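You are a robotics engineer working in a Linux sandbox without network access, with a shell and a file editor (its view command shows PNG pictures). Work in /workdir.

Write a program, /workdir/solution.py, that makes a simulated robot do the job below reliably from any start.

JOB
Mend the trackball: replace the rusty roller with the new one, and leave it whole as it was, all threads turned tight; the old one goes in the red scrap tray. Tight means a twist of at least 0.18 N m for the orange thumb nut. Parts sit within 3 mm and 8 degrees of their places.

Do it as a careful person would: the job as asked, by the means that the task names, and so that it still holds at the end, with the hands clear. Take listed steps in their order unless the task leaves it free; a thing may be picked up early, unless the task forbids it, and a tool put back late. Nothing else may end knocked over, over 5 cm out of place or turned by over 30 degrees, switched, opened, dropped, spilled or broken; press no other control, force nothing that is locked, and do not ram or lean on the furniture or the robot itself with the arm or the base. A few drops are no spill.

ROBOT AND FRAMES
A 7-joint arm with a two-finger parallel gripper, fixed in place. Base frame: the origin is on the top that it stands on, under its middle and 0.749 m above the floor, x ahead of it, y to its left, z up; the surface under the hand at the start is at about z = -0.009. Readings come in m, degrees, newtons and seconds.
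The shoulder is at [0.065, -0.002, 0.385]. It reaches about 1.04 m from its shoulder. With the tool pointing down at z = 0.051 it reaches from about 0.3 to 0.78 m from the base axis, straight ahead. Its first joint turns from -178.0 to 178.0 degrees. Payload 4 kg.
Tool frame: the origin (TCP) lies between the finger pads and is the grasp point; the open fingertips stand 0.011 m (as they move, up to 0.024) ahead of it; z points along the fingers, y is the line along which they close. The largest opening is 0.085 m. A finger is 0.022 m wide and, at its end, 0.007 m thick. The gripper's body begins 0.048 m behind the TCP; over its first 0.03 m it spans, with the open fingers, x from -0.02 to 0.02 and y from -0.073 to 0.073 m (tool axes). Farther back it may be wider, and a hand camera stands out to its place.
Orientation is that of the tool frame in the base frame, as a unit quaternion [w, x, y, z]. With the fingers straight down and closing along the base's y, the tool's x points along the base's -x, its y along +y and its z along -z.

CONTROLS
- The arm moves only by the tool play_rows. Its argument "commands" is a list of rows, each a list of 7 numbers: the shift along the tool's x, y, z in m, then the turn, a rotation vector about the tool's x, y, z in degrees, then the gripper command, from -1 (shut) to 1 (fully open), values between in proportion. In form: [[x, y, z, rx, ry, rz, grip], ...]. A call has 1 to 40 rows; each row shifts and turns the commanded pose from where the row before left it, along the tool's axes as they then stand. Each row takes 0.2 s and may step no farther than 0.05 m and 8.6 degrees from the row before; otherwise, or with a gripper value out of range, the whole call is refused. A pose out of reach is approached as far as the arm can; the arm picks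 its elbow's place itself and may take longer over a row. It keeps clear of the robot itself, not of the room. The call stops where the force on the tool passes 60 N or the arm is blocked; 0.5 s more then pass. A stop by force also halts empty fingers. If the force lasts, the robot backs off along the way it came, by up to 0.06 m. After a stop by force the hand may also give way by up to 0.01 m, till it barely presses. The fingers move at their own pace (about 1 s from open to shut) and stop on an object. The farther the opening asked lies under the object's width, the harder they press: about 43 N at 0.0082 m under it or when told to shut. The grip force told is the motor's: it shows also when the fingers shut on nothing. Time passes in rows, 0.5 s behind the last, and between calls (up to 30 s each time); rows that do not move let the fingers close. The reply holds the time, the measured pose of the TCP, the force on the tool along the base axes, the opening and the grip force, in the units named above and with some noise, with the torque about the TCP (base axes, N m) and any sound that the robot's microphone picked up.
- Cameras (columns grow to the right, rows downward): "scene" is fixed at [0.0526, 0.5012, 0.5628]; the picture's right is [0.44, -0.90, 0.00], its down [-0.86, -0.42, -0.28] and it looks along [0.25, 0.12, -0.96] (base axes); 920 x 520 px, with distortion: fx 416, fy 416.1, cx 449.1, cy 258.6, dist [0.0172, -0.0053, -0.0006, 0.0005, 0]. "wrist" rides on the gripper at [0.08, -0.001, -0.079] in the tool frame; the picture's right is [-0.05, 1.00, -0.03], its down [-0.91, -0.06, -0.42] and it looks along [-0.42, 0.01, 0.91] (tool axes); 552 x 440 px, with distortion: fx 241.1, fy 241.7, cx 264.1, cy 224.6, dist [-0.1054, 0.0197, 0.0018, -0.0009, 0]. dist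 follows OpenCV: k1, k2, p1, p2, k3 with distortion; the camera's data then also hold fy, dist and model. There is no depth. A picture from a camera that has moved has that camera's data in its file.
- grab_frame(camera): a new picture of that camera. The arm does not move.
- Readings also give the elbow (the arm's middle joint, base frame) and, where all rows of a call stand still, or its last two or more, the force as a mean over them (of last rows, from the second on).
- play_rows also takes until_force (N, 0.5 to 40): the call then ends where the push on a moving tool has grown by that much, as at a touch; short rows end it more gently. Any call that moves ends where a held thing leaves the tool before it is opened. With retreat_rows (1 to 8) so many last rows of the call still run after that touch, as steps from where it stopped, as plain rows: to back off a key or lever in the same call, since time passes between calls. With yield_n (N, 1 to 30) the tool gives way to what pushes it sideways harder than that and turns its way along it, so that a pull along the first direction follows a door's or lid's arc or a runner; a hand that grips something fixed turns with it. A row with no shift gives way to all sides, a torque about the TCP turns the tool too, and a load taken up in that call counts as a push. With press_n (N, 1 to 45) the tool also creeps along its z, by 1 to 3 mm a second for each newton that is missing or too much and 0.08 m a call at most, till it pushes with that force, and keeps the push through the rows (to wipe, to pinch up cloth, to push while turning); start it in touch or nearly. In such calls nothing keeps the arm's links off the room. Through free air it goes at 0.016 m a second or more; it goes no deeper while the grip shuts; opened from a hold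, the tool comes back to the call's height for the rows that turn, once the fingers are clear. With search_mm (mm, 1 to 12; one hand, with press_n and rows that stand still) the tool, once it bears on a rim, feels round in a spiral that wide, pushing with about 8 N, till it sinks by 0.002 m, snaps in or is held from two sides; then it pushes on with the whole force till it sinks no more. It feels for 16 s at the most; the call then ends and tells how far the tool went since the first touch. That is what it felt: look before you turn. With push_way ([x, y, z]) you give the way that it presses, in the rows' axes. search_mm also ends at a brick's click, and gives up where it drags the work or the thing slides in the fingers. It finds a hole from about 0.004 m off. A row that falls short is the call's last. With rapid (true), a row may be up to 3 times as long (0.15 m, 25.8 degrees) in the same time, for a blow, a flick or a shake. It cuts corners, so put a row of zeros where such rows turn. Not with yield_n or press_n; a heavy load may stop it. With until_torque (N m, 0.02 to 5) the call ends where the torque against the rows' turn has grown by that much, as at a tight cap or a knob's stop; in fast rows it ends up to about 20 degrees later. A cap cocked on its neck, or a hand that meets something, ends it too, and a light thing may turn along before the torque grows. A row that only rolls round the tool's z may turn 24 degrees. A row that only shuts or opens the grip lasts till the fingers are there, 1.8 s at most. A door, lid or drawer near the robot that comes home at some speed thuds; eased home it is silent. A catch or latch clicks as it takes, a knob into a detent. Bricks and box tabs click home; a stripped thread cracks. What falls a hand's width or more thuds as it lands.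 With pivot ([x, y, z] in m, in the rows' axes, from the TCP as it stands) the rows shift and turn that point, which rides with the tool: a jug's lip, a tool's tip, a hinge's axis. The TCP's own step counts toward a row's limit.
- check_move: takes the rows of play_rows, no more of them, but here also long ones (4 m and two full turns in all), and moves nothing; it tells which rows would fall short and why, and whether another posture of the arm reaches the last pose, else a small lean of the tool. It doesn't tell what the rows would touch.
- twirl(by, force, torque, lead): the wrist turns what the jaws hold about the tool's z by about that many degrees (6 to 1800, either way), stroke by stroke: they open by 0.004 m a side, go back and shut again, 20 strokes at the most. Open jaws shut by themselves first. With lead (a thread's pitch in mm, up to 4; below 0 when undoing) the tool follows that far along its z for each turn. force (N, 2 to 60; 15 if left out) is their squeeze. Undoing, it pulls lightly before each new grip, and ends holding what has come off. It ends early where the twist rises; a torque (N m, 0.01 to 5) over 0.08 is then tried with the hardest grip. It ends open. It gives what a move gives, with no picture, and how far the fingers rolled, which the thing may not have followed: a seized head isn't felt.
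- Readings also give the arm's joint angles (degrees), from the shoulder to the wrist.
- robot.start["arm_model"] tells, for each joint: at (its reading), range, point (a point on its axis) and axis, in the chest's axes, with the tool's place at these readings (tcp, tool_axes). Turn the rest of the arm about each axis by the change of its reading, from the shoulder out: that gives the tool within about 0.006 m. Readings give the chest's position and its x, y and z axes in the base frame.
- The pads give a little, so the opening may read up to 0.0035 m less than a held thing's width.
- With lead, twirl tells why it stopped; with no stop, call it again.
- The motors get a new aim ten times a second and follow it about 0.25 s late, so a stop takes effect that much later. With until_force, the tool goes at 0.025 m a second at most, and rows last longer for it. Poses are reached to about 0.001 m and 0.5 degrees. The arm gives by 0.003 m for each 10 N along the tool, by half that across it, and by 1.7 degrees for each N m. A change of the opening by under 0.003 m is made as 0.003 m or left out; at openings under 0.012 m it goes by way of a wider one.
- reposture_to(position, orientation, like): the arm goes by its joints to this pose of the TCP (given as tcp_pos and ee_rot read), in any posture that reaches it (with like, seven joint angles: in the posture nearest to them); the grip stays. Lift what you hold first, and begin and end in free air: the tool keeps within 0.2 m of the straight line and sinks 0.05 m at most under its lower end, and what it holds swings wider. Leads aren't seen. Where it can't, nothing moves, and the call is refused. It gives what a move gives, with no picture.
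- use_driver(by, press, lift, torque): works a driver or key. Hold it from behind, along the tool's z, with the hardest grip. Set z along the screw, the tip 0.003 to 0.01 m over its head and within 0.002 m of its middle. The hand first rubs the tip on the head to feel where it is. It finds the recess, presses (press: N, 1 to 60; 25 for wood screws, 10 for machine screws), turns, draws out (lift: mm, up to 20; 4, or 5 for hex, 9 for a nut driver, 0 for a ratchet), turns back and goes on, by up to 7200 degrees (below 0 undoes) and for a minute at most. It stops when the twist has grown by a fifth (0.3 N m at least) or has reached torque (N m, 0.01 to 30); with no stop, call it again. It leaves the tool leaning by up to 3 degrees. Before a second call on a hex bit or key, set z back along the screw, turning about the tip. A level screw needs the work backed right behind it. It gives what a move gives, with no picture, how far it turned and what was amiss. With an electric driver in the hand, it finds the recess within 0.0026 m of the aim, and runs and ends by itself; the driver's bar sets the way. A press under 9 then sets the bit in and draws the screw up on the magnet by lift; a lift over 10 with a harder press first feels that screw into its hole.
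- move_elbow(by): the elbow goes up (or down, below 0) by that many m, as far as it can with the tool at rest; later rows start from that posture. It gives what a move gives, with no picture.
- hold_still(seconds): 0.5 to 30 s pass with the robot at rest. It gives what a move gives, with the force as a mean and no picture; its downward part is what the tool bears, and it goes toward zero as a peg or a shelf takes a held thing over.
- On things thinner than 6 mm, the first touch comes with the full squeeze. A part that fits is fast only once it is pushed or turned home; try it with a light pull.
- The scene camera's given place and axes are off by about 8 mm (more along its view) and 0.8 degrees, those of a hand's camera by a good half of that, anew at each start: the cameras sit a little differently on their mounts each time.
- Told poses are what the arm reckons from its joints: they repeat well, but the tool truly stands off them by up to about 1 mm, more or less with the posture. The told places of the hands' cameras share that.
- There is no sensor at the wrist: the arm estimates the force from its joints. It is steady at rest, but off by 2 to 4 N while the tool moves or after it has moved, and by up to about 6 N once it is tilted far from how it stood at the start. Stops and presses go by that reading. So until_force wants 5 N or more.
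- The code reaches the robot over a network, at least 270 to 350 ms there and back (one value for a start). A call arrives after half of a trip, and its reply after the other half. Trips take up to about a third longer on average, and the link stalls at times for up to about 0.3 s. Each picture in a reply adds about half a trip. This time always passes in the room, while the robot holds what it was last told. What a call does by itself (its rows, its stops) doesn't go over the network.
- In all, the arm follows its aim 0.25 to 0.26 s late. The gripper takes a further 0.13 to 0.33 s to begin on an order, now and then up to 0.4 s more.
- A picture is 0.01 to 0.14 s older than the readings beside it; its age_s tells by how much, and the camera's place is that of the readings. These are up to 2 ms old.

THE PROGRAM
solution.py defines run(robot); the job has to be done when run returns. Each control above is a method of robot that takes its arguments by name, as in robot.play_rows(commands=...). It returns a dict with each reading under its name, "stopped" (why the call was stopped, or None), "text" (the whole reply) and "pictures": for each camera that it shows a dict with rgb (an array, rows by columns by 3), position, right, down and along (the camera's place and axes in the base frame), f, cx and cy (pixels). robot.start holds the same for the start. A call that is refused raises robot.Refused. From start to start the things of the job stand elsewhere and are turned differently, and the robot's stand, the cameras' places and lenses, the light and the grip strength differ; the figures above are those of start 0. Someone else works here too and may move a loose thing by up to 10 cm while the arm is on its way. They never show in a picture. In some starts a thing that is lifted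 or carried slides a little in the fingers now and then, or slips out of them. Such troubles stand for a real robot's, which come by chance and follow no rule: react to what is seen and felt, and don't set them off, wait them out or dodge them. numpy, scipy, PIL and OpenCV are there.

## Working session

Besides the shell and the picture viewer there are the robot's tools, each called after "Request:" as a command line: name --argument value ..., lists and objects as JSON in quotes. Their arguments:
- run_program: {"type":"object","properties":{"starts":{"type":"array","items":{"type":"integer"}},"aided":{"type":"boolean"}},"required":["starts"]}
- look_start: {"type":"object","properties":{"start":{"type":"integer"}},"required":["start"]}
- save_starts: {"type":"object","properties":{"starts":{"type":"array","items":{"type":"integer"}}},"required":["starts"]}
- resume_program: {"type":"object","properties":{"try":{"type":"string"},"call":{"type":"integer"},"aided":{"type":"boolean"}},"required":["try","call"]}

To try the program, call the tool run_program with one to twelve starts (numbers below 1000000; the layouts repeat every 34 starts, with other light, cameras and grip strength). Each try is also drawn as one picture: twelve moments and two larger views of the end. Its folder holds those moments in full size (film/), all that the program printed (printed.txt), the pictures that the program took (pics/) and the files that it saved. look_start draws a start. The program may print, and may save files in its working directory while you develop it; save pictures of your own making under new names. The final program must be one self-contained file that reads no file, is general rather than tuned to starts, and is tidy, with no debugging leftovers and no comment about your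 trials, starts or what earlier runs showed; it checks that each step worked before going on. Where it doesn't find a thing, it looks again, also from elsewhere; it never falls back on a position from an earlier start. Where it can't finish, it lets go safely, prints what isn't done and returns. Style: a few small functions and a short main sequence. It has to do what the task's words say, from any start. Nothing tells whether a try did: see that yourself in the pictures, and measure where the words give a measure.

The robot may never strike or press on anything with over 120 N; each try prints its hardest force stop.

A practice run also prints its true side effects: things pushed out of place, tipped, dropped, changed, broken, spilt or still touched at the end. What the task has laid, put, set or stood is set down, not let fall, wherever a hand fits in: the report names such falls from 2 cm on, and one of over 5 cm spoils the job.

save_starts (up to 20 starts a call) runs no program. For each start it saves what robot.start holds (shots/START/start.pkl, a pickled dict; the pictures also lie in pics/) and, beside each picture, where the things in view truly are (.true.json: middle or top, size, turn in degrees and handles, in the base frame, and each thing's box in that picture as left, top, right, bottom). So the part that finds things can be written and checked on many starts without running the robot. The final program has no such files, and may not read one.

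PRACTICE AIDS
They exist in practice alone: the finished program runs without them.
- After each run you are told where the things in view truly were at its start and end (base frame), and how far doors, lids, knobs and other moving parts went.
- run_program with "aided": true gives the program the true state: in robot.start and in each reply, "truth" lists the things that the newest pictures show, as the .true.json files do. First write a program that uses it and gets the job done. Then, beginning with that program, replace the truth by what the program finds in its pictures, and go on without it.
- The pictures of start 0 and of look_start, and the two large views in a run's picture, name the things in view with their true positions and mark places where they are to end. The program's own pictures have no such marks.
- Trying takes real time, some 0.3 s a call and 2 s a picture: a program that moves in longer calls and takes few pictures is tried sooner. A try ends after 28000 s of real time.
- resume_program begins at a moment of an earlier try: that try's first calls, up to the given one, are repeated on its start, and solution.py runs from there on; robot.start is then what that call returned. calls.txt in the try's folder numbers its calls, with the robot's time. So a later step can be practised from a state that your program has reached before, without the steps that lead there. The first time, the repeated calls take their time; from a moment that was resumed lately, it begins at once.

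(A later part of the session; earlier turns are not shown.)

```bash
cd /workdir && cat src/3_vision.py
```

```text
# ---------------------------------------------------------------- seeing

def ramp(value, zero, one):
    return np.clip((value - zero) / (one - zero), 0, 1)


COLOURS = {
    "yellow": lambda r, g, b: ramp(b / g, .8, .25) * ramp(g / r, .48, .6) * ramp(g / r, 1.25, 1.05),
    "orange": lambda r, g, b: ramp(g / r, .8, .5) * ramp(g / r, .22, .34) * ramp(b / g, 1.05, .8),
    "red": lambda r, g, b: ramp(g / r, .65, .28),
    "rust": lambda r, g, b: ramp(g / r, .9, .5) * ramp(g / r, .25, .38),
    "blue": lambda r, g, b: ramp(b / r, 1.05, 1.8) * ramp(b / g, 1, 1.25),
    "green": lambda r, g, b: ramp(g / r, 1.1, 1.9) * ramp(g / b, 1.15, 1.5),
    "grey": lambda r, g, b: ramp(np.ptp([r, g, b], axis=0), 85, 15),
    "bright": lambda r, g, b: ramp(np.log(r), 2.7, 5.5),
    "pale": lambda r, g, b: ramp(np.log(b), 3.6, 5.6),
    "dark": lambda r, g, b: ramp(np.maximum(r, g), 150, 40),
}


def tone(rgb, colour):
    """How much each pixel has the named colour, from 0 to 1."""
    if colour.startswith("not "):
        return 1 - tone(rgb, colour[4:])
    return COLOURS[colour](*np.moveaxis(np.maximum(rgb, 0) + 8, -1, 0))


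def paint(canvas, points, value):
    hull = cv2.convexHull(np.round(points * 16).astype(np.int32))
    cv2.fillConvexPoly(canvas, hull, value, shift=4)


def camera_pose(picture):
    pose = frame(np.multiply(picture["position"], 1000))
    pose[:3, :3] = np.c_[picture["right"], picture["down"], picture["along"]]
    return pose


class View:
    """A picture with its camera. error is the camera's true pose in its told frame."""

    def __init__(self, picture, error=np.eye(4)):
        self.rgb = cv2.GaussianBlur(np.asarray(picture["rgb"], np.float32), (0, 0), 0.7)
        self.told = camera_pose(picture)
        self.pose = self.told @ error
        self.focal = np.array([picture["f"], picture.get("fy", picture["f"])])
        self.centre = np.array([picture["cx"], picture["cy"]])
        self.distortion = picture.get("dist", np.zeros(5))
        self.clear = np.zeros(self.rgb.shape[:2], np.float32)
        self.clear[3:-3, 3:-3] = 1

    def hide(self, solids):
        """Disregard the pixels that these solids cover."""
        for corners in solids:
            paint(self.clear, self.project(corners), 0)
        return self

    def keep(self, points):
        """Disregard the pixels outside these points."""
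        inside = np.zeros_like(self.clear)
        paint(inside, self.project(points), 1)
        self.clear *= inside
        return self

    def slopes(self, points):
        local = apply(inv(self.pose), points)
        return np.clip(local[..., :2] / np.maximum(local[..., 2:], 1), -3, 3)

    def project(self, points):
        x, y = np.moveaxis(self.slopes(points), -1, 0)
        k1, k2, p1, p2, k3 = self.distortion
        r = np.minimum(x * x + y * y, 4)
        bent = [x * k + 2 * p1 * x * y + p2 * (r + 2 * x * x),
                y * k + 2 * p2 * x * y + p1 * (r + 2 * y * y)]
        return np.stack(bent, -1) * self.focal + self.centre

    def sample(self, pixels):
        """The colours at a grid of pixel positions, and which of them are in clear view."""
        pixels = pixels.astype(np.float32)
        return (cv2.remap(self.rgb, pixels, None, cv2.INTER_CUBIC, borderMode=cv2.BORDER_REPLICATE),
                cv2.remap(self.clear, pixels, None, cv2.INTER_LINEAR) > 0.99)

    def shows(self, points):
        return self.sample(self.project(points)[None])[1][0]

    def outline(self, corners):
        """Points along a solid's outline, with their pixels and outward normals."""
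        hull = cv2.convexHull(np.float32(self.slopes(corners) * 1000), returnPoints=False)[:, 0]
        first, second = hull, np.roll(hull, -1)
        pixels = self.project(corners)
        ends = np.r_[0, np.cumsum(norm(pixels[second] - pixels[first], axis=1))]
        count = int(np.clip(ends[-1] / 2.5, 12, 160))
        spots = (np.arange(count) + 0.5) / count * ends[-1]
        side = np.searchsorted(ends, spots) - 1
        share = (spots - ends[side]) / np.diff(ends)[side]
        weights = np.zeros((count, len(corners)))
        weights[np.arange(count), first[side]] = 1 - share
        weights[np.arange(count), second[side]] = share
        points = weights @ corners
        pixels = self.project(points)
        along = self.project(points + 0.01 * (corners[second] - corners[first])[side]) - pixels
        return points, pixels, along[:, ::-1] * [1, -1] / (norm(along, axis=1)[:, None] + 1e-12)

    def covers(self, corners, pixels):
        """Which of the pixels lie within the picture of a solid."""
        hull = cv2.convexHull(np.float32(self.project(corners)))
        return np.array([cv2.pointPolygonTest(hull, tuple(pixel), True) > 0.2 for pixel in pixels])

    def edges(self, shape, pose, reach):
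        """Look up to reach pixels across a shape's outline for where its colours end.

        Gives rows of (point of the shape, pixel found, normal, share of its solid's outline),
        and how many outlines are in view.
        """
        steps = np.arange(-reach - 2, reach + 2.1, 0.5)
        solids, found, in_view = posed(shape, pose), [], 0
        for colour, corners in solids:
            sight = self.pose[:3, 3] - corners[0]
            if np.ptp(corners @ pose[:3, 2]) < 0.01 and sight @ pose[:3, 2] < 0.4 * norm(sight):
                continue    # a mark on a face that is turned away
            points, pixels, normals = self.outline(corners)
            rgb, clear = self.sample(pixels[:, None] + steps[:, None] * normals[:, None])
            for other_colour, other in solids:
                higher = other[:, 2].mean() > corners[:, 2].mean() + 1
                if other is not corners and (higher or other_colour == colour):
                    clear[self.covers(other, pixels)] = False
            tones = tone(rgb, colour)
            drop = tones[:, :-8] - tones[:, 8:]
            slope = norm(rgb[:, 5:-3] - rgb[:, 3:-5], axis=2)
            peak = (slope >= np.roll(slope, 1, 1)) & (slope > np.roll(slope, -1, 1))
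            peak &= (drop > 0.15) & clear[:, :-8] & clear[:, 8:]
            merit = peak * drop * np.sqrt(slope) * np.exp(-0.5 * (steps[4:-4] / reach) ** 2)
            row, best = np.arange(len(pixels)), merit[:, 1:-1].argmax(1) + 1
            before, top, after = (slope[row, best + k] for k in (-1, 0, 1))
            offset = steps[best + 4] + (after - before) / np.maximum(2 * top - before - after, 1e-6) / 4
            shares = np.ones(len(row)) / len(row)
            rows = np.c_[apply(inv(pose), points), pixels + offset[:, None] * normals, normals, shares]
            found.append(rows[merit[row, best] > 0])
            in_view += clear[:, len(steps) // 2].mean()
        return np.vstack(found), in_view

    def misses(self, edges, pose):
        """By how many pixels the shape at pose misses the edges found."""
        return ((self.project(apply(pose, edges[:, :3])) - edges[:, 3:5]) * edges[:, 5:7]).sum(1)

    def support(self, shape, pose):
        """The share of a shape's outline that the picture bears out."""
        edges, in_view = self.edges(shape, pose, 2)
        return edges[abs(self.misses(edges, pose)) < 1.3, 7].sum() / max(in_view, 0.3 * len(shape))


LEVEL = (8, 8, 0, 0, 0, 8)


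def residuals(views, edges, pose, reach):
    """The misses in all views, with the far ones played down."""
    misses = np.concatenate([view.misses(found, pose) for view, found in zip(views, edges)])
    return reach / 2 * np.arctan(misses * 2 / reach)


def fit(views, shape, guess, spread=LEVEL, reaches=(10, 6, 3, 2), axes=None):
    """Move a shape onto its edges. spread: how far it may shift along and turn about the axes."""
    axes = frame(guess[:3, 3]) if axes is None else axes

    def pose_at(x):
        return axes @ frame(*np.reshape(x * spread, (2, 3))) @ inv(axes) @ guess

    x = np.zeros(6)
    for reach in reaches:
        edges = [view.edges(shape, pose_at(x), reach)[0] for view in views]
        x = least_squares(lambda x: np.r_[residuals(views, edges, pose_at(x), reach), x], x).x
    return pose_at(x)


def calibrate(views, shape, guess, scale, error):
    """Fit a level shape's pose and scale together with the error of the hand's camera."""
    spread = np.array([20, 20, 8, 0.1, 6, 6, 12, 0.6, 0.6, 0.6])

    def unpack(x):
        x = x * spread
        camera = error @ frame(x[4:7], x[7:])
        for view in views:
            view.pose = view.told @ camera
        return guess @ frame((x[0], x[1], 0), (0, 0, x[2])), scale + x[3], camera

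    def sized(x):
        pose, size, _ = unpack(x)
        return pose @ np.diag([size, size, size, 1])

    x = np.zeros(10)
    for reach in (16, 12, 8, 4, 2, 2):
        pose = sized(x)
        edges = [view.edges(shape, pose, reach)[0] for view in views]
        x = least_squares(lambda x: np.r_[residuals(views, edges, sized(x), reach), x], x).x
    return unpack(x)


def search(view, shape, poses, radius):
    """Slide a shape over the level from each of the poses; gives (contrast, pose), best first."""
    corners = corners_of(shape)
    middle = (corners.min(0) + corners.max(0)) / 2
    size = norm(corners - middle, axis=1).max()
    cell = max(size / 24, radius / 200)
    centre = np.mean([apply(pose, middle) for pose in poses], axis=0)
    grid = level_grid(centre, radius + 2 * size, cell)
    rgb, clear = view.sample(view.project(grid))
    colours = sorted({colour for colour, _ in shape if not colour.startswith("not ")})
    tones = [tone(rgb, colour) * clear for colour in colours]
    eye, half = view.pose[:3, 3], int(2 * size / cell)

    def slide(pose):
        here = apply(pose, middle)
        labels = np.zeros((2 * half + 1,) * 2, np.uint8)
        for colour, points in sorted(posed(shape, pose), key=lambda solid: solid[1][:, 2].mean()):
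            cast = eye + (points - eye) * (centre[2] - eye[2]) / (points[:, 2:] - eye[2])
            label = colours.index(colour) + 1 if colour in colours else 99
            paint(labels, (cast - here)[:, :2] / cell + half, label)
        around = cv2.dilate(labels, np.ones((9, 9), np.uint8)) > 0
        contrasts = []
        for label, seen in enumerate(tones, 1):
            inside, outside = labels == label, around & (labels != label)
            if inside.any():
                kernel = inside / inside.sum() - outside / max(outside.sum(), 1)
                contrasts.append(cv2.matchTemplate(seen, np.float32(kernel), cv2.TM_CCORR).clip(0))
        if not contrasts:
            return 0, pose
        contrast = np.prod(contrasts, axis=0) ** (1 / len(contrasts))
        row, column = np.unravel_index(contrast.argmax(), contrast.shape)
        shift = (grid[row + half, column + half] - here) * [1, 1, 0]
        return contrast.max(), shifted(pose, shift)

    return sorted((slide(slide(pose)[1]) for pose in poses), key=lambda found: -found[0])


def locate(view, shape, poses, radius, tries=5):
    """The pose near one of poses that the picture bears out best, and how well."""
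    guesses = []
    for contrast, pose in search(view, shape, poses, radius):
        if contrast > 0.2 and all(apart(pose, g) > 15 or norm(turn_of(inv(g) @ pose)) > 40 for g in guesses):
            guesses.append(pose)
    fits = [fit([view], shape, guess) for guess in poses[:1] + guesses[:tries]]
    best = max(fits, key=lambda pose: view.support(shape, pose))
    stands_out = any(apart(best, guess) < 20 for guess in guesses)
    return best, view.support(shape, best) * (1 if stands_out else 0.65)


def all_yaws(pose, period=360):
    yaws = sorted(range(-period // 2, period // 2, 15), key=abs) or [0]
    return [turned(pose, (0, 0, yaw), pose[:3, 3]) for yaw in yaws]


class Chart:
    """A top view of the table round the trackball that tells where there is room."""
    CELL = 4

    def __init__(self, views, footprint):
        self.centre = footprint.mean(0)
        self.grid = level_grid(self.centre, 440, self.CELL)
        self.distance = norm(self.grid - self.centre, axis=2)
        bare, trays, paper = np.zeros((3, *self.distance.shape), bool)
        for view in views:
            rgb, clear = view.sample(view.project(self.grid))
            shades = np.log(np.maximum(rgb, 0) + 8)
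            wood = np.median(shades[clear & (abs(self.distance - 140) < 20)], axis=0)
            r, g, b = np.moveaxis(shades - wood, -1, 0)
            bare |= clear & (norm([(r - g) / 0.1, (g - b) / 0.22, g / 0.6], axis=0) < 1)
            trays |= clear & (tone(rgb, "red") + tone(rgb, "green") > 0.6)
            paper |= clear & (b - r > 0.15) & (g > -0.1)
        self.bare = self.solid(bare, 5)
        self.leaflet = self.grid[self.largest(self.solid(paper & ~self.bare, 11))]
        row = np.r_[footprint, self.grid[self.solid(trays, 9)]]
        # The floor may look like the table, so only what lies between the things counts as table.
        self.on_table = self.depth(self.cover(np.r_[row, self.leaflet]))
        self.workplace = self.grid[self.depth(self.on_table == 0) < 110]
        self.off_row = self.depth(~self.cover(row))

    @staticmethod
    def solid(mask, size):
        return cv2.medianBlur(np.uint8(mask), size) > 0

    def largest(self, mask):
        labels = cv2.connectedComponents(np.uint8(self.depth(~mask) < 30))[1]
        return mask & (labels == np.bincount(labels[mask], minlength=1).argmax())

    def depth(self, mask):
        return cv2.distanceTransform(np.uint8(mask), cv2.DIST_L2, 5) * self.CELL

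    def cover(self, points):
        mask = np.zeros(self.distance.shape, np.uint8)
        paint(mask, (points - self.grid[0, 0])[:, :2] / self.CELL, 1)
        return mask > 0

    def spot_for(self, shape, taken):
        """A pose for a shape on bare table, in easy reach and clear of the footprints taken."""
        free = self.bare & ~np.any([self.cover(points) for points in taken], axis=0)
        room = self.depth(free) - self.depth(~free)
        reach = norm((self.grid - SHOULDER)[..., :2], axis=2)
        toll = 0.3 * np.maximum(abs(reach - 500) - 140, 0) + 0.01 * self.distance + 0.1 * self.off_row
        toll += 2 * np.maximum(20 + corners_of(shape)[:, 0].max() / 3 - self.on_table, 0)
        toll += 1000 * (self.on_table == 0)
        spots = []
        for pose in all_yaws(frame(self.centre), 180):
            outline = self.cover(apply(pose, corners_of(shape)))[80:-80, 80:-80]
            merit = np.minimum(cv2.erode(room, np.uint8(outline)), 45) - toll
            best = np.unravel_index(merit.argmax(), merit.shape)
            spots.append((merit[best], shifted(pose, self.grid[best] - self.centre)))
        DBG('spot_for', round(max(spot[0] for spot in spots)))
        return max(spots, key=lambda spot: spot[0])[1]
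```

```bash
cd /workdir && cat src/4_hand.py src/5_bench.py
```

```text
# ---------------------------------------------------------------- the hand

SHOULDER = np.array([60.0, 0.0, 385.0])
WRIST = (0, 0, -309.5)
REACH = (260, 718)
WIDE = 85
SURVEY_HEIGHT = 330


def upright(position, yaw):
    """A tool pose with the fingers straight down."""
    return frame(position, (0, 0, yaw)) @ frame(turn=(180, 0, 0))


def azimuth(pose):
    return bearing(pose[:3, 3] - SHOULDER)


def roll_of(tool):
    """The wrist's turn from its middle, where the hand's camera is on the side away from the arm."""
    return wrap(bearing(tool[:3, 0]) - azimuth(tool))


def in_reach(tool):
    wrist = apply(tool, WRIST) - SHOULDER
    return norm(wrist[:2]) > REACH[0] and norm(wrist) < REACH[1]


def lean_of(tool):
    return norm(turn_between(tool[:3, 2], -UP))


def over(pose, roll=0, offset=(0, 0, 0)):
    """An upright tool pose at a place, with the wrist turned by roll."""
    return upright(pose[:3, 3], azimuth(pose) + roll) @ frame(offset)


def leaning(tool):
    """A pose leant toward or away from the arm by as little as brings it into reach."""
    axis = spin(azimuth(tool))[:3, 1]
    for angle in sorted(range(-45, 46), key=abs):
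        pose = turned(tool, angle * axis, tool[:3, 3])
        if in_reach(pose):
            return pose
    raise Trouble("a place is out of reach")


def fingertip(width):
    """How far the fingertips stand ahead of the TCP."""
    return np.sqrt(57.15 ** 2 - (width / 2 - 5.4) ** 2) - 33


def fingers(width):
    """Solids that enclose the fingers, in the tool frame."""
    tip, face = fingertip(width), width / 2
    pad = np.r_[box((-12, 12), (face, face + 9), [tip]), box((-12, 12), (face, face + 16), [tip - 38])]
    links = np.r_[box((-19, 19), (face + 5, face + 33), [tip - 39]), box((-20, 20), (4, 72), [-55])]
    return [solid * [1, side, 1] for solid in (pad, links) for side in (-1, 1)]


def hand_points(width):
    """Points all through the fingers, the gripper, the wrist and the camera, in the tool frame."""
    solids = fingers(width) + [box((-38, 38), (-50, 50), (-150, -75)),
                               box((-60, 60), (-60, 60), (-380, -150)),
                               box((55, 110), (-28, 28), (-150, -62))]
    u = np.linspace((1, 0), (0, 1), 7)
    return np.vstack([np.kron(np.kron(u, u), u) @ corners for corners in solids])


def line(start, end, step=40):
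    shift, turn = end[:3, 3] - start[:3, 3], turn_of(end @ inv(start))
    count = int(max(norm(shift) / step, norm(turn) / 8)) + 1
    return [shifted(turned(start, turn * share, start[:3, 3]), shift * share)
            for share in np.arange(1, count + 1) / count]


class Hand:
    """The robot's controls, in terms of tool poses."""

    def __init__(self, robot):
        self.robot = robot
        self.opening = WIDE
        self.camera_error = np.eye(4)
        self.cruise = 155
        self.heard = ""
        self.read(robot.start)

    def read(self, reply):
        self.reply = reply
        self.pose = frame(np.multiply(reply["tcp_pos"], 1000))
        self.pose[:3, :3] = Rotation.from_quat(np.roll(reply["ee_rot"], -1)).as_matrix()
        self.width = reply["gripper_width"] * 1000
        self.force = np.array(reply.get("mean force", reply["wrist_force"]))
        self.twist = reply["wrist_torque"][2]
        self.heard += "".join(text for text in reply["text"].splitlines() if "heard" in text)
        last_joint = reply["joint angles"][6]
        self.roll = last_joint + wrap(roll_of(self.pose) - last_joint)

    def rows(self, poses):
        steps = [inv(a) @ b for a, b in zip([self.pose] + poses, poses)]
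        grip = 2 * self.opening / WIDE - 1
        return np.round([[*step[:3, 3] / 1000, *turn_of(step), grip] for step in steps], 6).tolist()

    def play(self, rows, **options):
        """Gives the reason if the robot stopped early."""
        for first in range(0, len(rows), 40):
            try:
                self.read(self.robot.play_rows(commands=rows[first:first + 40], **options))
            except self.robot.Refused as refusal:
                raise Trouble(f"a move was refused ({refusal})") from refusal
            if self.reply["stopped"]:
                break
        return self.reply["stopped"]

    def follow(self, poses, **options):
        return self.play(self.rows(poses), **options)

    def go(self, poses, **options):
        """Go through poses in free air and come to rest."""
        stop = self.follow(poses + poses[-1:], **options)
        if stop:
            raise Trouble(f"a move ended early ({stop})")

    def settle(self, goal, within):
        """Go warily to a pose close to the work, and correct what the arm misses it by."""
        self.go(line(self.pose, goal), until_force=15)
        for _ in range(3):
            if apart(self.pose, goal) > within:
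                self.go([goal])

    def above(self, tool, height=None):
        return raised(tool, (height or self.cruise) - tool[2, 3])

    def rise(self):
        if self.pose[2, 3] < self.cruise - 3:
            self.go(line(self.pose, self.above(self.pose)))

    def travel(self, tool, height=None):
        """Go to a pose high over tool, rolling the way round that the wrist allows."""
        goal = leaning(self.above(tool, height))
        top = max(goal[2, 3], self.pose[2, 3])
        start, end = leaning(self.above(self.pose, top)), leaning(self.above(goal, top))
        roll = self.roll - roll_of(goal)
        count = abs(roll) / 8 + len(line(start, end @ spin(-roll)))
        level = line(start, end @ spin(-roll), (apart(start, end) + 1e-9) / count)
        level = [pose @ spin(roll * (i + 1) / len(level)) for i, pose in enumerate(level)]
        self.go(line(self.pose, start) + level + line(end, goal))

    def feel(self, goal, force=7, step=2):
        """Move slowly toward goal. True if the tool met something on the way."""
        if self.follow(line(self.pose, goal, step), until_force=force):
            return True
        short = self.pose[2, 3] - goal[2, 3]
        if abs(short) > 2:
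            self.spring(short)
        return abs(short) > 2

    def stand(self, rows=3, **options):
        return self.follow([self.pose] * rows, **options)

    def set_fingers(self, opening):
        if opening != self.opening:
            self.opening = opening
            self.stand(1)

    def spring(self, by):
        """Shift the arm's aim up or down. While the fingers hold something fixed, the arm flexes."""
        self.follow([raised(self.pose, by)])

    def tug(self, by, **options):
        """Pull up. True if what the fingers hold came along freely."""
        goal = raised(self.pose, by)
        self.follow([goal] * 3, **options)
        return goal[2, 3] - self.pose[2, 3] < 1.8

    def rolling(self, roll, step=23):
        """The poses on the way to a turn of the wrist."""
        count = int(abs(self.roll - roll) / step) + 1
        return [self.pose @ spin((self.roll - roll) * (i + 1) / count) for i in range(count)]

    def regrip(self, roll, opening):
        """Let go, turn the wrist and grip again."""
        self.opening = opening
        rows = self.rows([self.pose] + self.rolling(roll))
        self.opening = 0
        if self.play(rows + self.rows([self.pose])):
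            raise Trouble("the wrist could not turn")

    def look(self):
        picture = self.robot.grab_frame(camera="wrist")["pictures"]["wrist"]
        return View(picture, self.camera_error).hide(apply(self.pose, s) for s in fingers(self.width))

    def overview(self):
        return View(self.robot.grab_frame(camera="scene")["pictures"]["scene"])


# ---------------------------------------------------------------- finding, taking and putting

STILL = [frame()]
EITHER_WAY = [spin(0), spin(180)]
ANY_YAW = [spin(yaw) for yaw in range(0, 360, 15)]
ANY_SIDE_UP = [frame(turn=(angle, 0, 0)) for angle in range(-30, 31, 10)]


@dataclass(eq=False)
class Thing:
    name: str
    shape: list
    period: int                 # the turn after which it looks the same
    rests: list = None          # the ways it can lie
    width: float = 0            # between the fingers
    grips: list = None          # poses of the fingertips, in its own frame
    top: tuple = None           # where to feel how high it stands
    loosen: callable = None     # what frees it from its seat
    glimpse: list = ()          # all that shows of it on the trackball's dark base
    pose: np.ndarray = None     # where it was last seen or put
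    seat: np.ndarray = None     # its place, in the frame of the trackball's base
    spot: np.ndarray = None     # where it waits on the table
    seated: bool = False
    astray: bool = False        # it has fallen, or wasn't where it was expected

    @property
    def opening(self):
        return self.width + 13

    @property
    def kind(self):
        return self.name.split()[-1]

    @property
    def toppled(self):
        return self.pose[2, 2] < 0.8

    def hull(self, pose, margin=1.0):
        corners = corners_of(self.shape)
        return apply(pose, (corners - corners.mean(0)) * margin + corners.mean(0))

    def tools(self, pose):
        return [at_fingertips(pose @ grip, self.width) for grip in self.grips]

    def guesses(self, pose):
        return all_yaws(pose, self.period if abs(pose[2, 2]) > 0.9 else 360)


def grips_at(point, depth, turns):
    """Grips that close along y on a point of a part, for each of its like turns."""
    return [turn @ upright(point, yaw) @ frame(turn=(0, pitch, 0)) @ frame((0, 0, depth))
            for turn in turns for yaw in (0, 180) for pitch in range(-24, 25, 4)]


def at_fingertips(grip, width):
    return grip @ frame((0, 0, -fingertip(width)))


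class Bench:
    """What is known of the things on the table, and the ways to find and move them."""

    def __init__(self, hand):
        self.hand = hand
        self.table, self.scale = -5.0, 1.0
        self.base = Thing("trackball", CLOSED, 180)
        self.scrap_tray = Thing("scrap tray", SCRAP_TRAY, 90)
        self.spares_tray = Thing("spares tray", SPARES_TRAY, 180)
        self.leaflet = []
        self.parts = []
        self.held = self.grasp = self.chart = None

    def sized(self, pose):
        return shifted(pose, pose[:3, 3] * (self.scale - 1))

    def below(self, pose, height=0):
        return frame((*pose[:2, 3], self.table + height))

    def add_part(self, model, seat=None):
        part = replace(model, shape=scaled(model.shape, self.scale), width=model.width * self.scale,
                       glimpse=scaled(model.glimpse, self.scale),
                       rests=[self.sized(rest) for rest in model.rests],
                       grips=[self.sized(grip) for grip in model.grips])
        if seat is not None:
            part.seat, part.seated = self.sized(seat), True
            part.pose = self.base.pose @ part.seat
        self.parts.append(part)
        return part

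    def note(self, thing, pose):
        for part in self.parts:
            if part.seated and thing is self.base:
                part.pose = pose @ part.seat
                if apart(pose, thing.pose) > 20:
                    part.spot = None
        thing.pose, thing.astray = pose, False

    # Finding

    def all(self, kind):
        return [part for part in self.parts if part.kind == kind]

    def twins(self, thing):
        return [part for part in self.all(thing.kind) if part is not thing]

    def look_for(self, thing):
        """A picture in which what the hand holds, and what could be taken for thing, is hidden."""
        hidden = [twin.hull(twin.pose, 1.2) for twin in self.twins(thing)]
        if self.held:
            hidden.append(self.held.hull(self.hand.pose @ self.grasp))
        return self.hand.look().hide(hidden)

    def wide_views(self, thing, near):
        """Pictures from high up, first over near and then from either side of it."""
        reach = np.clip(apart(near, frame(SHOULDER)), 400, 560)
        for turn, roll in ((0, 90), (0, -90), (0, 0), (25, 90), (-25, -90)):
            place = frame(SHOULDER, (0, 0, azimuth(near) + turn)) @ frame((reach, 0, 0))
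            self.hand.travel(over(place, roll, (-40, 0, 0)), SURVEY_HEIGHT)
            yield self.look_for(thing)

    def seek(self, thing, shape, views):
        """Find a large thing and its size roughly, anywhere in reach."""
        anywhere = thing.guesses(self.below(frame(SHOULDER)))
        for view in chain(views, self.wide_views(thing, self.hand.pose)):
            contrast, guess = search(view, shape, anywhere, 900)[0]
            if contrast > 0.3 and view.shows(apply(guess, corners_of(shape))).mean() > 0.7:
                shapes = [scaled(shape, size) for size in np.arange(0.88, 1.11, 0.025)]
                fits = [(sized, fit([view], sized, guess)) for sized in shapes]
                thing.shape, thing.pose = max(fits, key=lambda found: view.support(*found))
                DBG('seek', thing, view, thing.pose, round(float(contrast), 2), round(view.support(thing.shape, thing.pose), 2), round(corners_of(thing.shape)[:, 0].max() * 2))
                return
        raise Trouble(f"the {thing.name} is nowhere to be seen")

    def accept(self, thing, pose, support):
        """Note a thing's measured pose if the pictures bear it out."""
        sure = support > (0.5 if thing in self.parts else 0.4)
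        if sure and all(apart(pose, twin.pose) > 12 for twin in self.twins(thing)):
            self.note(thing, pose)
            return True
        return False

    def spot(self, thing, view, radius=130):
        """Measure a thing in a picture, at or near its last place. True if it is there."""
        pose, support = locate(view, thing.shape, thing.guesses(thing.pose), radius)
        DBG('spot', thing, view, pose, round(float(support), 2))
        return self.accept(thing, pose, support)

    def candidates(self, part, view, place, radius):
        """(support, pose, shape, doubt) for each face and height that a part may lie on."""
        looks = [(part.shape, 0)] + [(part.glimpse, 0.25)] * bool(part.glimpse)
        for (shape, doubt), rest, height in product(looks, part.rests, (0, 14, 28, 46, 62)):
            guess = self.below(place, height) @ spin(bearing(part.pose[:, 0])) @ rest
            pose, support = locate(view, shape, part.guesses(guess), radius, 2)
            yield support - doubt, pose, shape, doubt

    def inspect(self, part, place):
        """See from two sides whether a part lies near a place, and how."""
        views, found = [], []
        for roll in (75, -75):
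            self.hand.travel(over(place, roll, (-15, 0, 0)))
            views.append(self.look_for(part))
        candidates = chain(*[self.candidates(part, view, place, 70) for view in views])
        for (_, guess, shape, doubt), tilt in product(candidates, (0, 20)):
            pose = fit(views, shape, guess, (4, 4, 8, tilt, tilt, 8))
            support = np.mean([view.support(shape, pose) for view in views]) - doubt
            found.append((support - 0.1 * (tilt > 0) - 0.1 * (pose[2, 2] > 0.8), support, pose))
        _, support, pose = max(found, key=lambda candidate: candidate[0])
        DBG('inspect', part, views[1], pose, round(support, 2), 'up', pose[2, :3].round(2))
        return self.accept(part, pose, support)

    def hunt(self, part):
        """Find a part that has gone astray: pick likely places from high up and inspect them."""
        ruled_out = [corners for _, corners in self.leaflet]
        for view in self.wide_views(part, part.pose):
            for radius in (150, 400):
                view.keep(self.chart.workplace).hide(ruled_out)
                found = self.candidates(part, view, part.pose, radius)
                support, pose, *_ = max(found, key=lambda candidate: candidate[0])
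                DBG('hunt', part, view, pose, round(float(support), 2))
                if support > 0.35 and 170 < apart(pose, frame(SHOULDER)) < 850:
                    if self.inspect(part, pose):
                        return
                    ruled_out.append(part.hull(pose))
        raise Trouble(f"the {part.name} is nowhere to be seen")

    def find(self, thing, vantage):
        """Measure a thing from over the tool pose that vantage() gives for where it is."""
        views = self.wide_views(thing, thing.pose)
        for _ in range(6):
            if thing.astray and thing in self.parts:
                return self.hunt(thing)
            if thing.astray and not any(self.spot(thing, view, 300) for view in views):
                break
            before = thing.pose
            self.hand.travel(vantage())
            view = self.look_for(thing)
            thing.astray = not self.spot(thing, view)
            if not thing.astray and apart(thing.pose, before) < 15:
                return view
        raise Trouble(f"the {thing.name} is nowhere to be seen")

    # Planning

    def plan_spots(self, parts, views):
        """Choose places on the table for these parts to wait at."""
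        footprint = apply(self.base.pose, corners_of(BASE) * self.scale * [1, 1, 0])
        chart = self.chart = Chart(views, footprint)
        if len(chart.leaflet):
            self.leaflet = [("grey", np.r_[chart.leaflet, chart.leaflet + 120 * UP])]
        for part in parts:
            taken = [other.hull(other.spot) for other in self.parts if other.spot is not None]
            part.spot = chart.spot_for(part.shape, taken + [footprint])

    def skyline(self, centre, without):
        """Maps of how high things stand round centre, with wider and wider margins."""
        solids = STAND + self.leaflet + posed(scaled(BASE + POSTS, self.scale), self.base.pose)
        for tray in self.scrap_tray, self.spares_tray:
            solids += posed(rim_of(tray.shape), tray.pose)
        for part in self.parts:
            if part.pose is not without.pose:
                solids += posed(part.shape, part.pose)
        heights = np.full((801, 801), self.table - 3, np.float32)
        for _, corners in sorted(solids, key=lambda solid: solid[1][:, 2].max()):
            paint(heights, (corners - centre)[:, :2] + 400, corners[:, 2].max())
        return [cv2.dilate(heights, cv2.getStructuringElement(cv2.MORPH_ELLIPSE, (size, size)))
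                for size in (1, 7, 15)]

    def bothers(self, part, tools):
        """How far tool poses at a part are from being upright, roomy and easy on the wrist."""
        centre = tools[0][:3, 3]
        maps, points = self.skyline(centre, part), hand_points(part.opening)

        def bother(tool):
            if not in_reach(tool) or lean_of(tool) > 70:
                return np.inf
            where = apply(tool, points)
            column, row = np.clip((where - centre)[:, :2] + 400.5, 0, 800).astype(int).T
            hits = [(heights[row, column] > where[:, 2]).sum() for heights in maps]
            return np.dot(np.power(hits, 0.2), (60, 20, 4)) + lean_of(tool) + (roll_of(tool) / 90) ** 2

        return np.array([bother(tool) for tool in tools])

    def handiest(self, part, tools):
        bothers = self.bothers(part, tools)
        if np.isinf(bothers.min()):
            raise Trouble(f"the {part.name} is out of reach")
        DBG('handiest', part.name, round(bothers.min()), 'lean', round(lean_of(tools[bothers.argmin()])), 'roll', round(roll_of(tools[bothers.argmin()])))
        return tools[bothers.argmin()]

    def grip_for(self, part):
        return self.handiest(part, part.tools(part.pose))

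    def tool_for(self, goals):
        """The handiest tool pose that puts the held part at one of the goals."""
        return self.handiest(self.held, [goal @ inv(self.grasp) for goal in goals])

    # Handling

    def reach_for(self, part):
        """Bring the open hand over a part, wherever it now is."""
        self.hand.rise()
        self.hand.set_fingers(max(part.opening, 60))
        self.find(self.base if part.seated else part,
                  lambda: over(part.pose) if part.toppled else self.grip_for(part))
        if part.astray:     # it may lie beside its seat
            self.inspect(part, part.pose)

    def take(self, part, tool):
        """Close the fingers on a part."""
        hand = self.hand
        hand.opening = part.opening
        hand.travel(tool)
        top = apply(inv(tool), part.hull(part.pose))[:, 2].min()
        part.astray = True
        hand.settle(tool @ frame((0, 0, top - fingertip(part.width) - 6)), 0.7)
        hand.feel(tool, 12, 5)
        if hand.pose[2, 3] - tool[2, 3] > 5:
            raise Trouble(f"something is in the way at the {part.name}")
        hand.set_fingers(0)
        if abs(hand.width - part.width) > 2.5:
            hand.set_fingers(part.opening)
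            raise Trouble(f"the fingers missed the {part.name}")
        self.held, part.astray = part, False
        self.grasp = frame((inv(hand.pose) @ tool)[:3, 3] * [1, 0, 1]) @ inv(tool) @ part.pose

    def check_grasp(self):
        """See whether the part is still in the fingers, and whether it has slid there."""
        hand, part = self.hand, self.held
        if hand.width < part.width - 4:
            raise Trouble(f"the {part.name} slipped in the fingers")
        view, shape = hand.look(), posed(part.shape, self.grasp)
        play = (2, 0.5, 2, 2, 3, 1) if np.ptp(corners_of(part.shape)) > 100 else (0, 0, 1, 0, 0, 0)
        poses = [fit([view], shape, raised(hand.pose, by), play, (5, 2), hand.pose)
                 for by in range(-9, 7, 3)]
        pose = max(poses, key=lambda pose: view.support(shape, pose))
        DBG('grasp', part, view, pose @ self.grasp, (inv(hand.pose) @ pose)[:3, 3].round(1), turn_of(inv(hand.pose) @ pose).round(1), round(view.support(shape, hand.pose), 2), round(view.support(shape, pose), 2), hand.pose @ self.grasp)
        if view.support(shape, pose) > view.support(shape, hand.pose) + 0.25:
            self.grasp = inv(hand.pose) @ pose @ self.grasp

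    def lower(self, tool, depth, force=7, within=0.7):
        """Feel down the last depth to a tool pose. Gives by how much the tool stopped short."""
        self.hand.settle(raised(tool, depth), within)
        if not self.hand.feel(raised(tool, -12), force):
            raise Trouble(f"the {self.held.name} met nothing to rest on")
        DBG('lower', self.held.name, (self.hand.pose - tool)[:3, 3].round(1))
        return self.hand.pose[2, 3] - tool[2, 3]

    def release(self):
        hand, part, self.held = self.hand, self.held, None
        part.pose = hand.pose @ self.grasp
        hand.set_fingers(max(hand.width + 13, part.opening))
        hand.go(line(hand.pose, hand.pose @ frame((0, 0, -25)), 15))

    def set_down(self, goals):
        part, goal = self.held, self.tool_for(goals) @ self.grasp
        self.hand.travel(goal @ inv(self.grasp))
        self.check_grasp()
        if self.lower(goal @ inv(self.grasp), 32, within=2) > 9:
            part.spot = None
            raise Trouble(f"something lies where the {part.name} was to be set down")
        self.release()
        part.pose = goal

    def spot_of(self, part):
        """Where a part can wait. The ball waits in the cover's hole, where it can't roll away."""
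        if part.kind == "ball":
            cover, = self.all("cover")
            self.find(cover, lambda: over(cover.pose, 0, (-70, 0, 0)))
            return cover.pose
        if part.spot is None:
            self.plan_spots([part], islice(self.wide_views(part, self.base.pose), 2))
        return part.spot

    def park(self):
        part = self.held
        spot = self.spot_of(part)
        turns = EITHER_WAY if part.kind == "cover" else ANY_YAW
        self.set_down([spot @ turn @ part.rests[0] for turn in turns])
```

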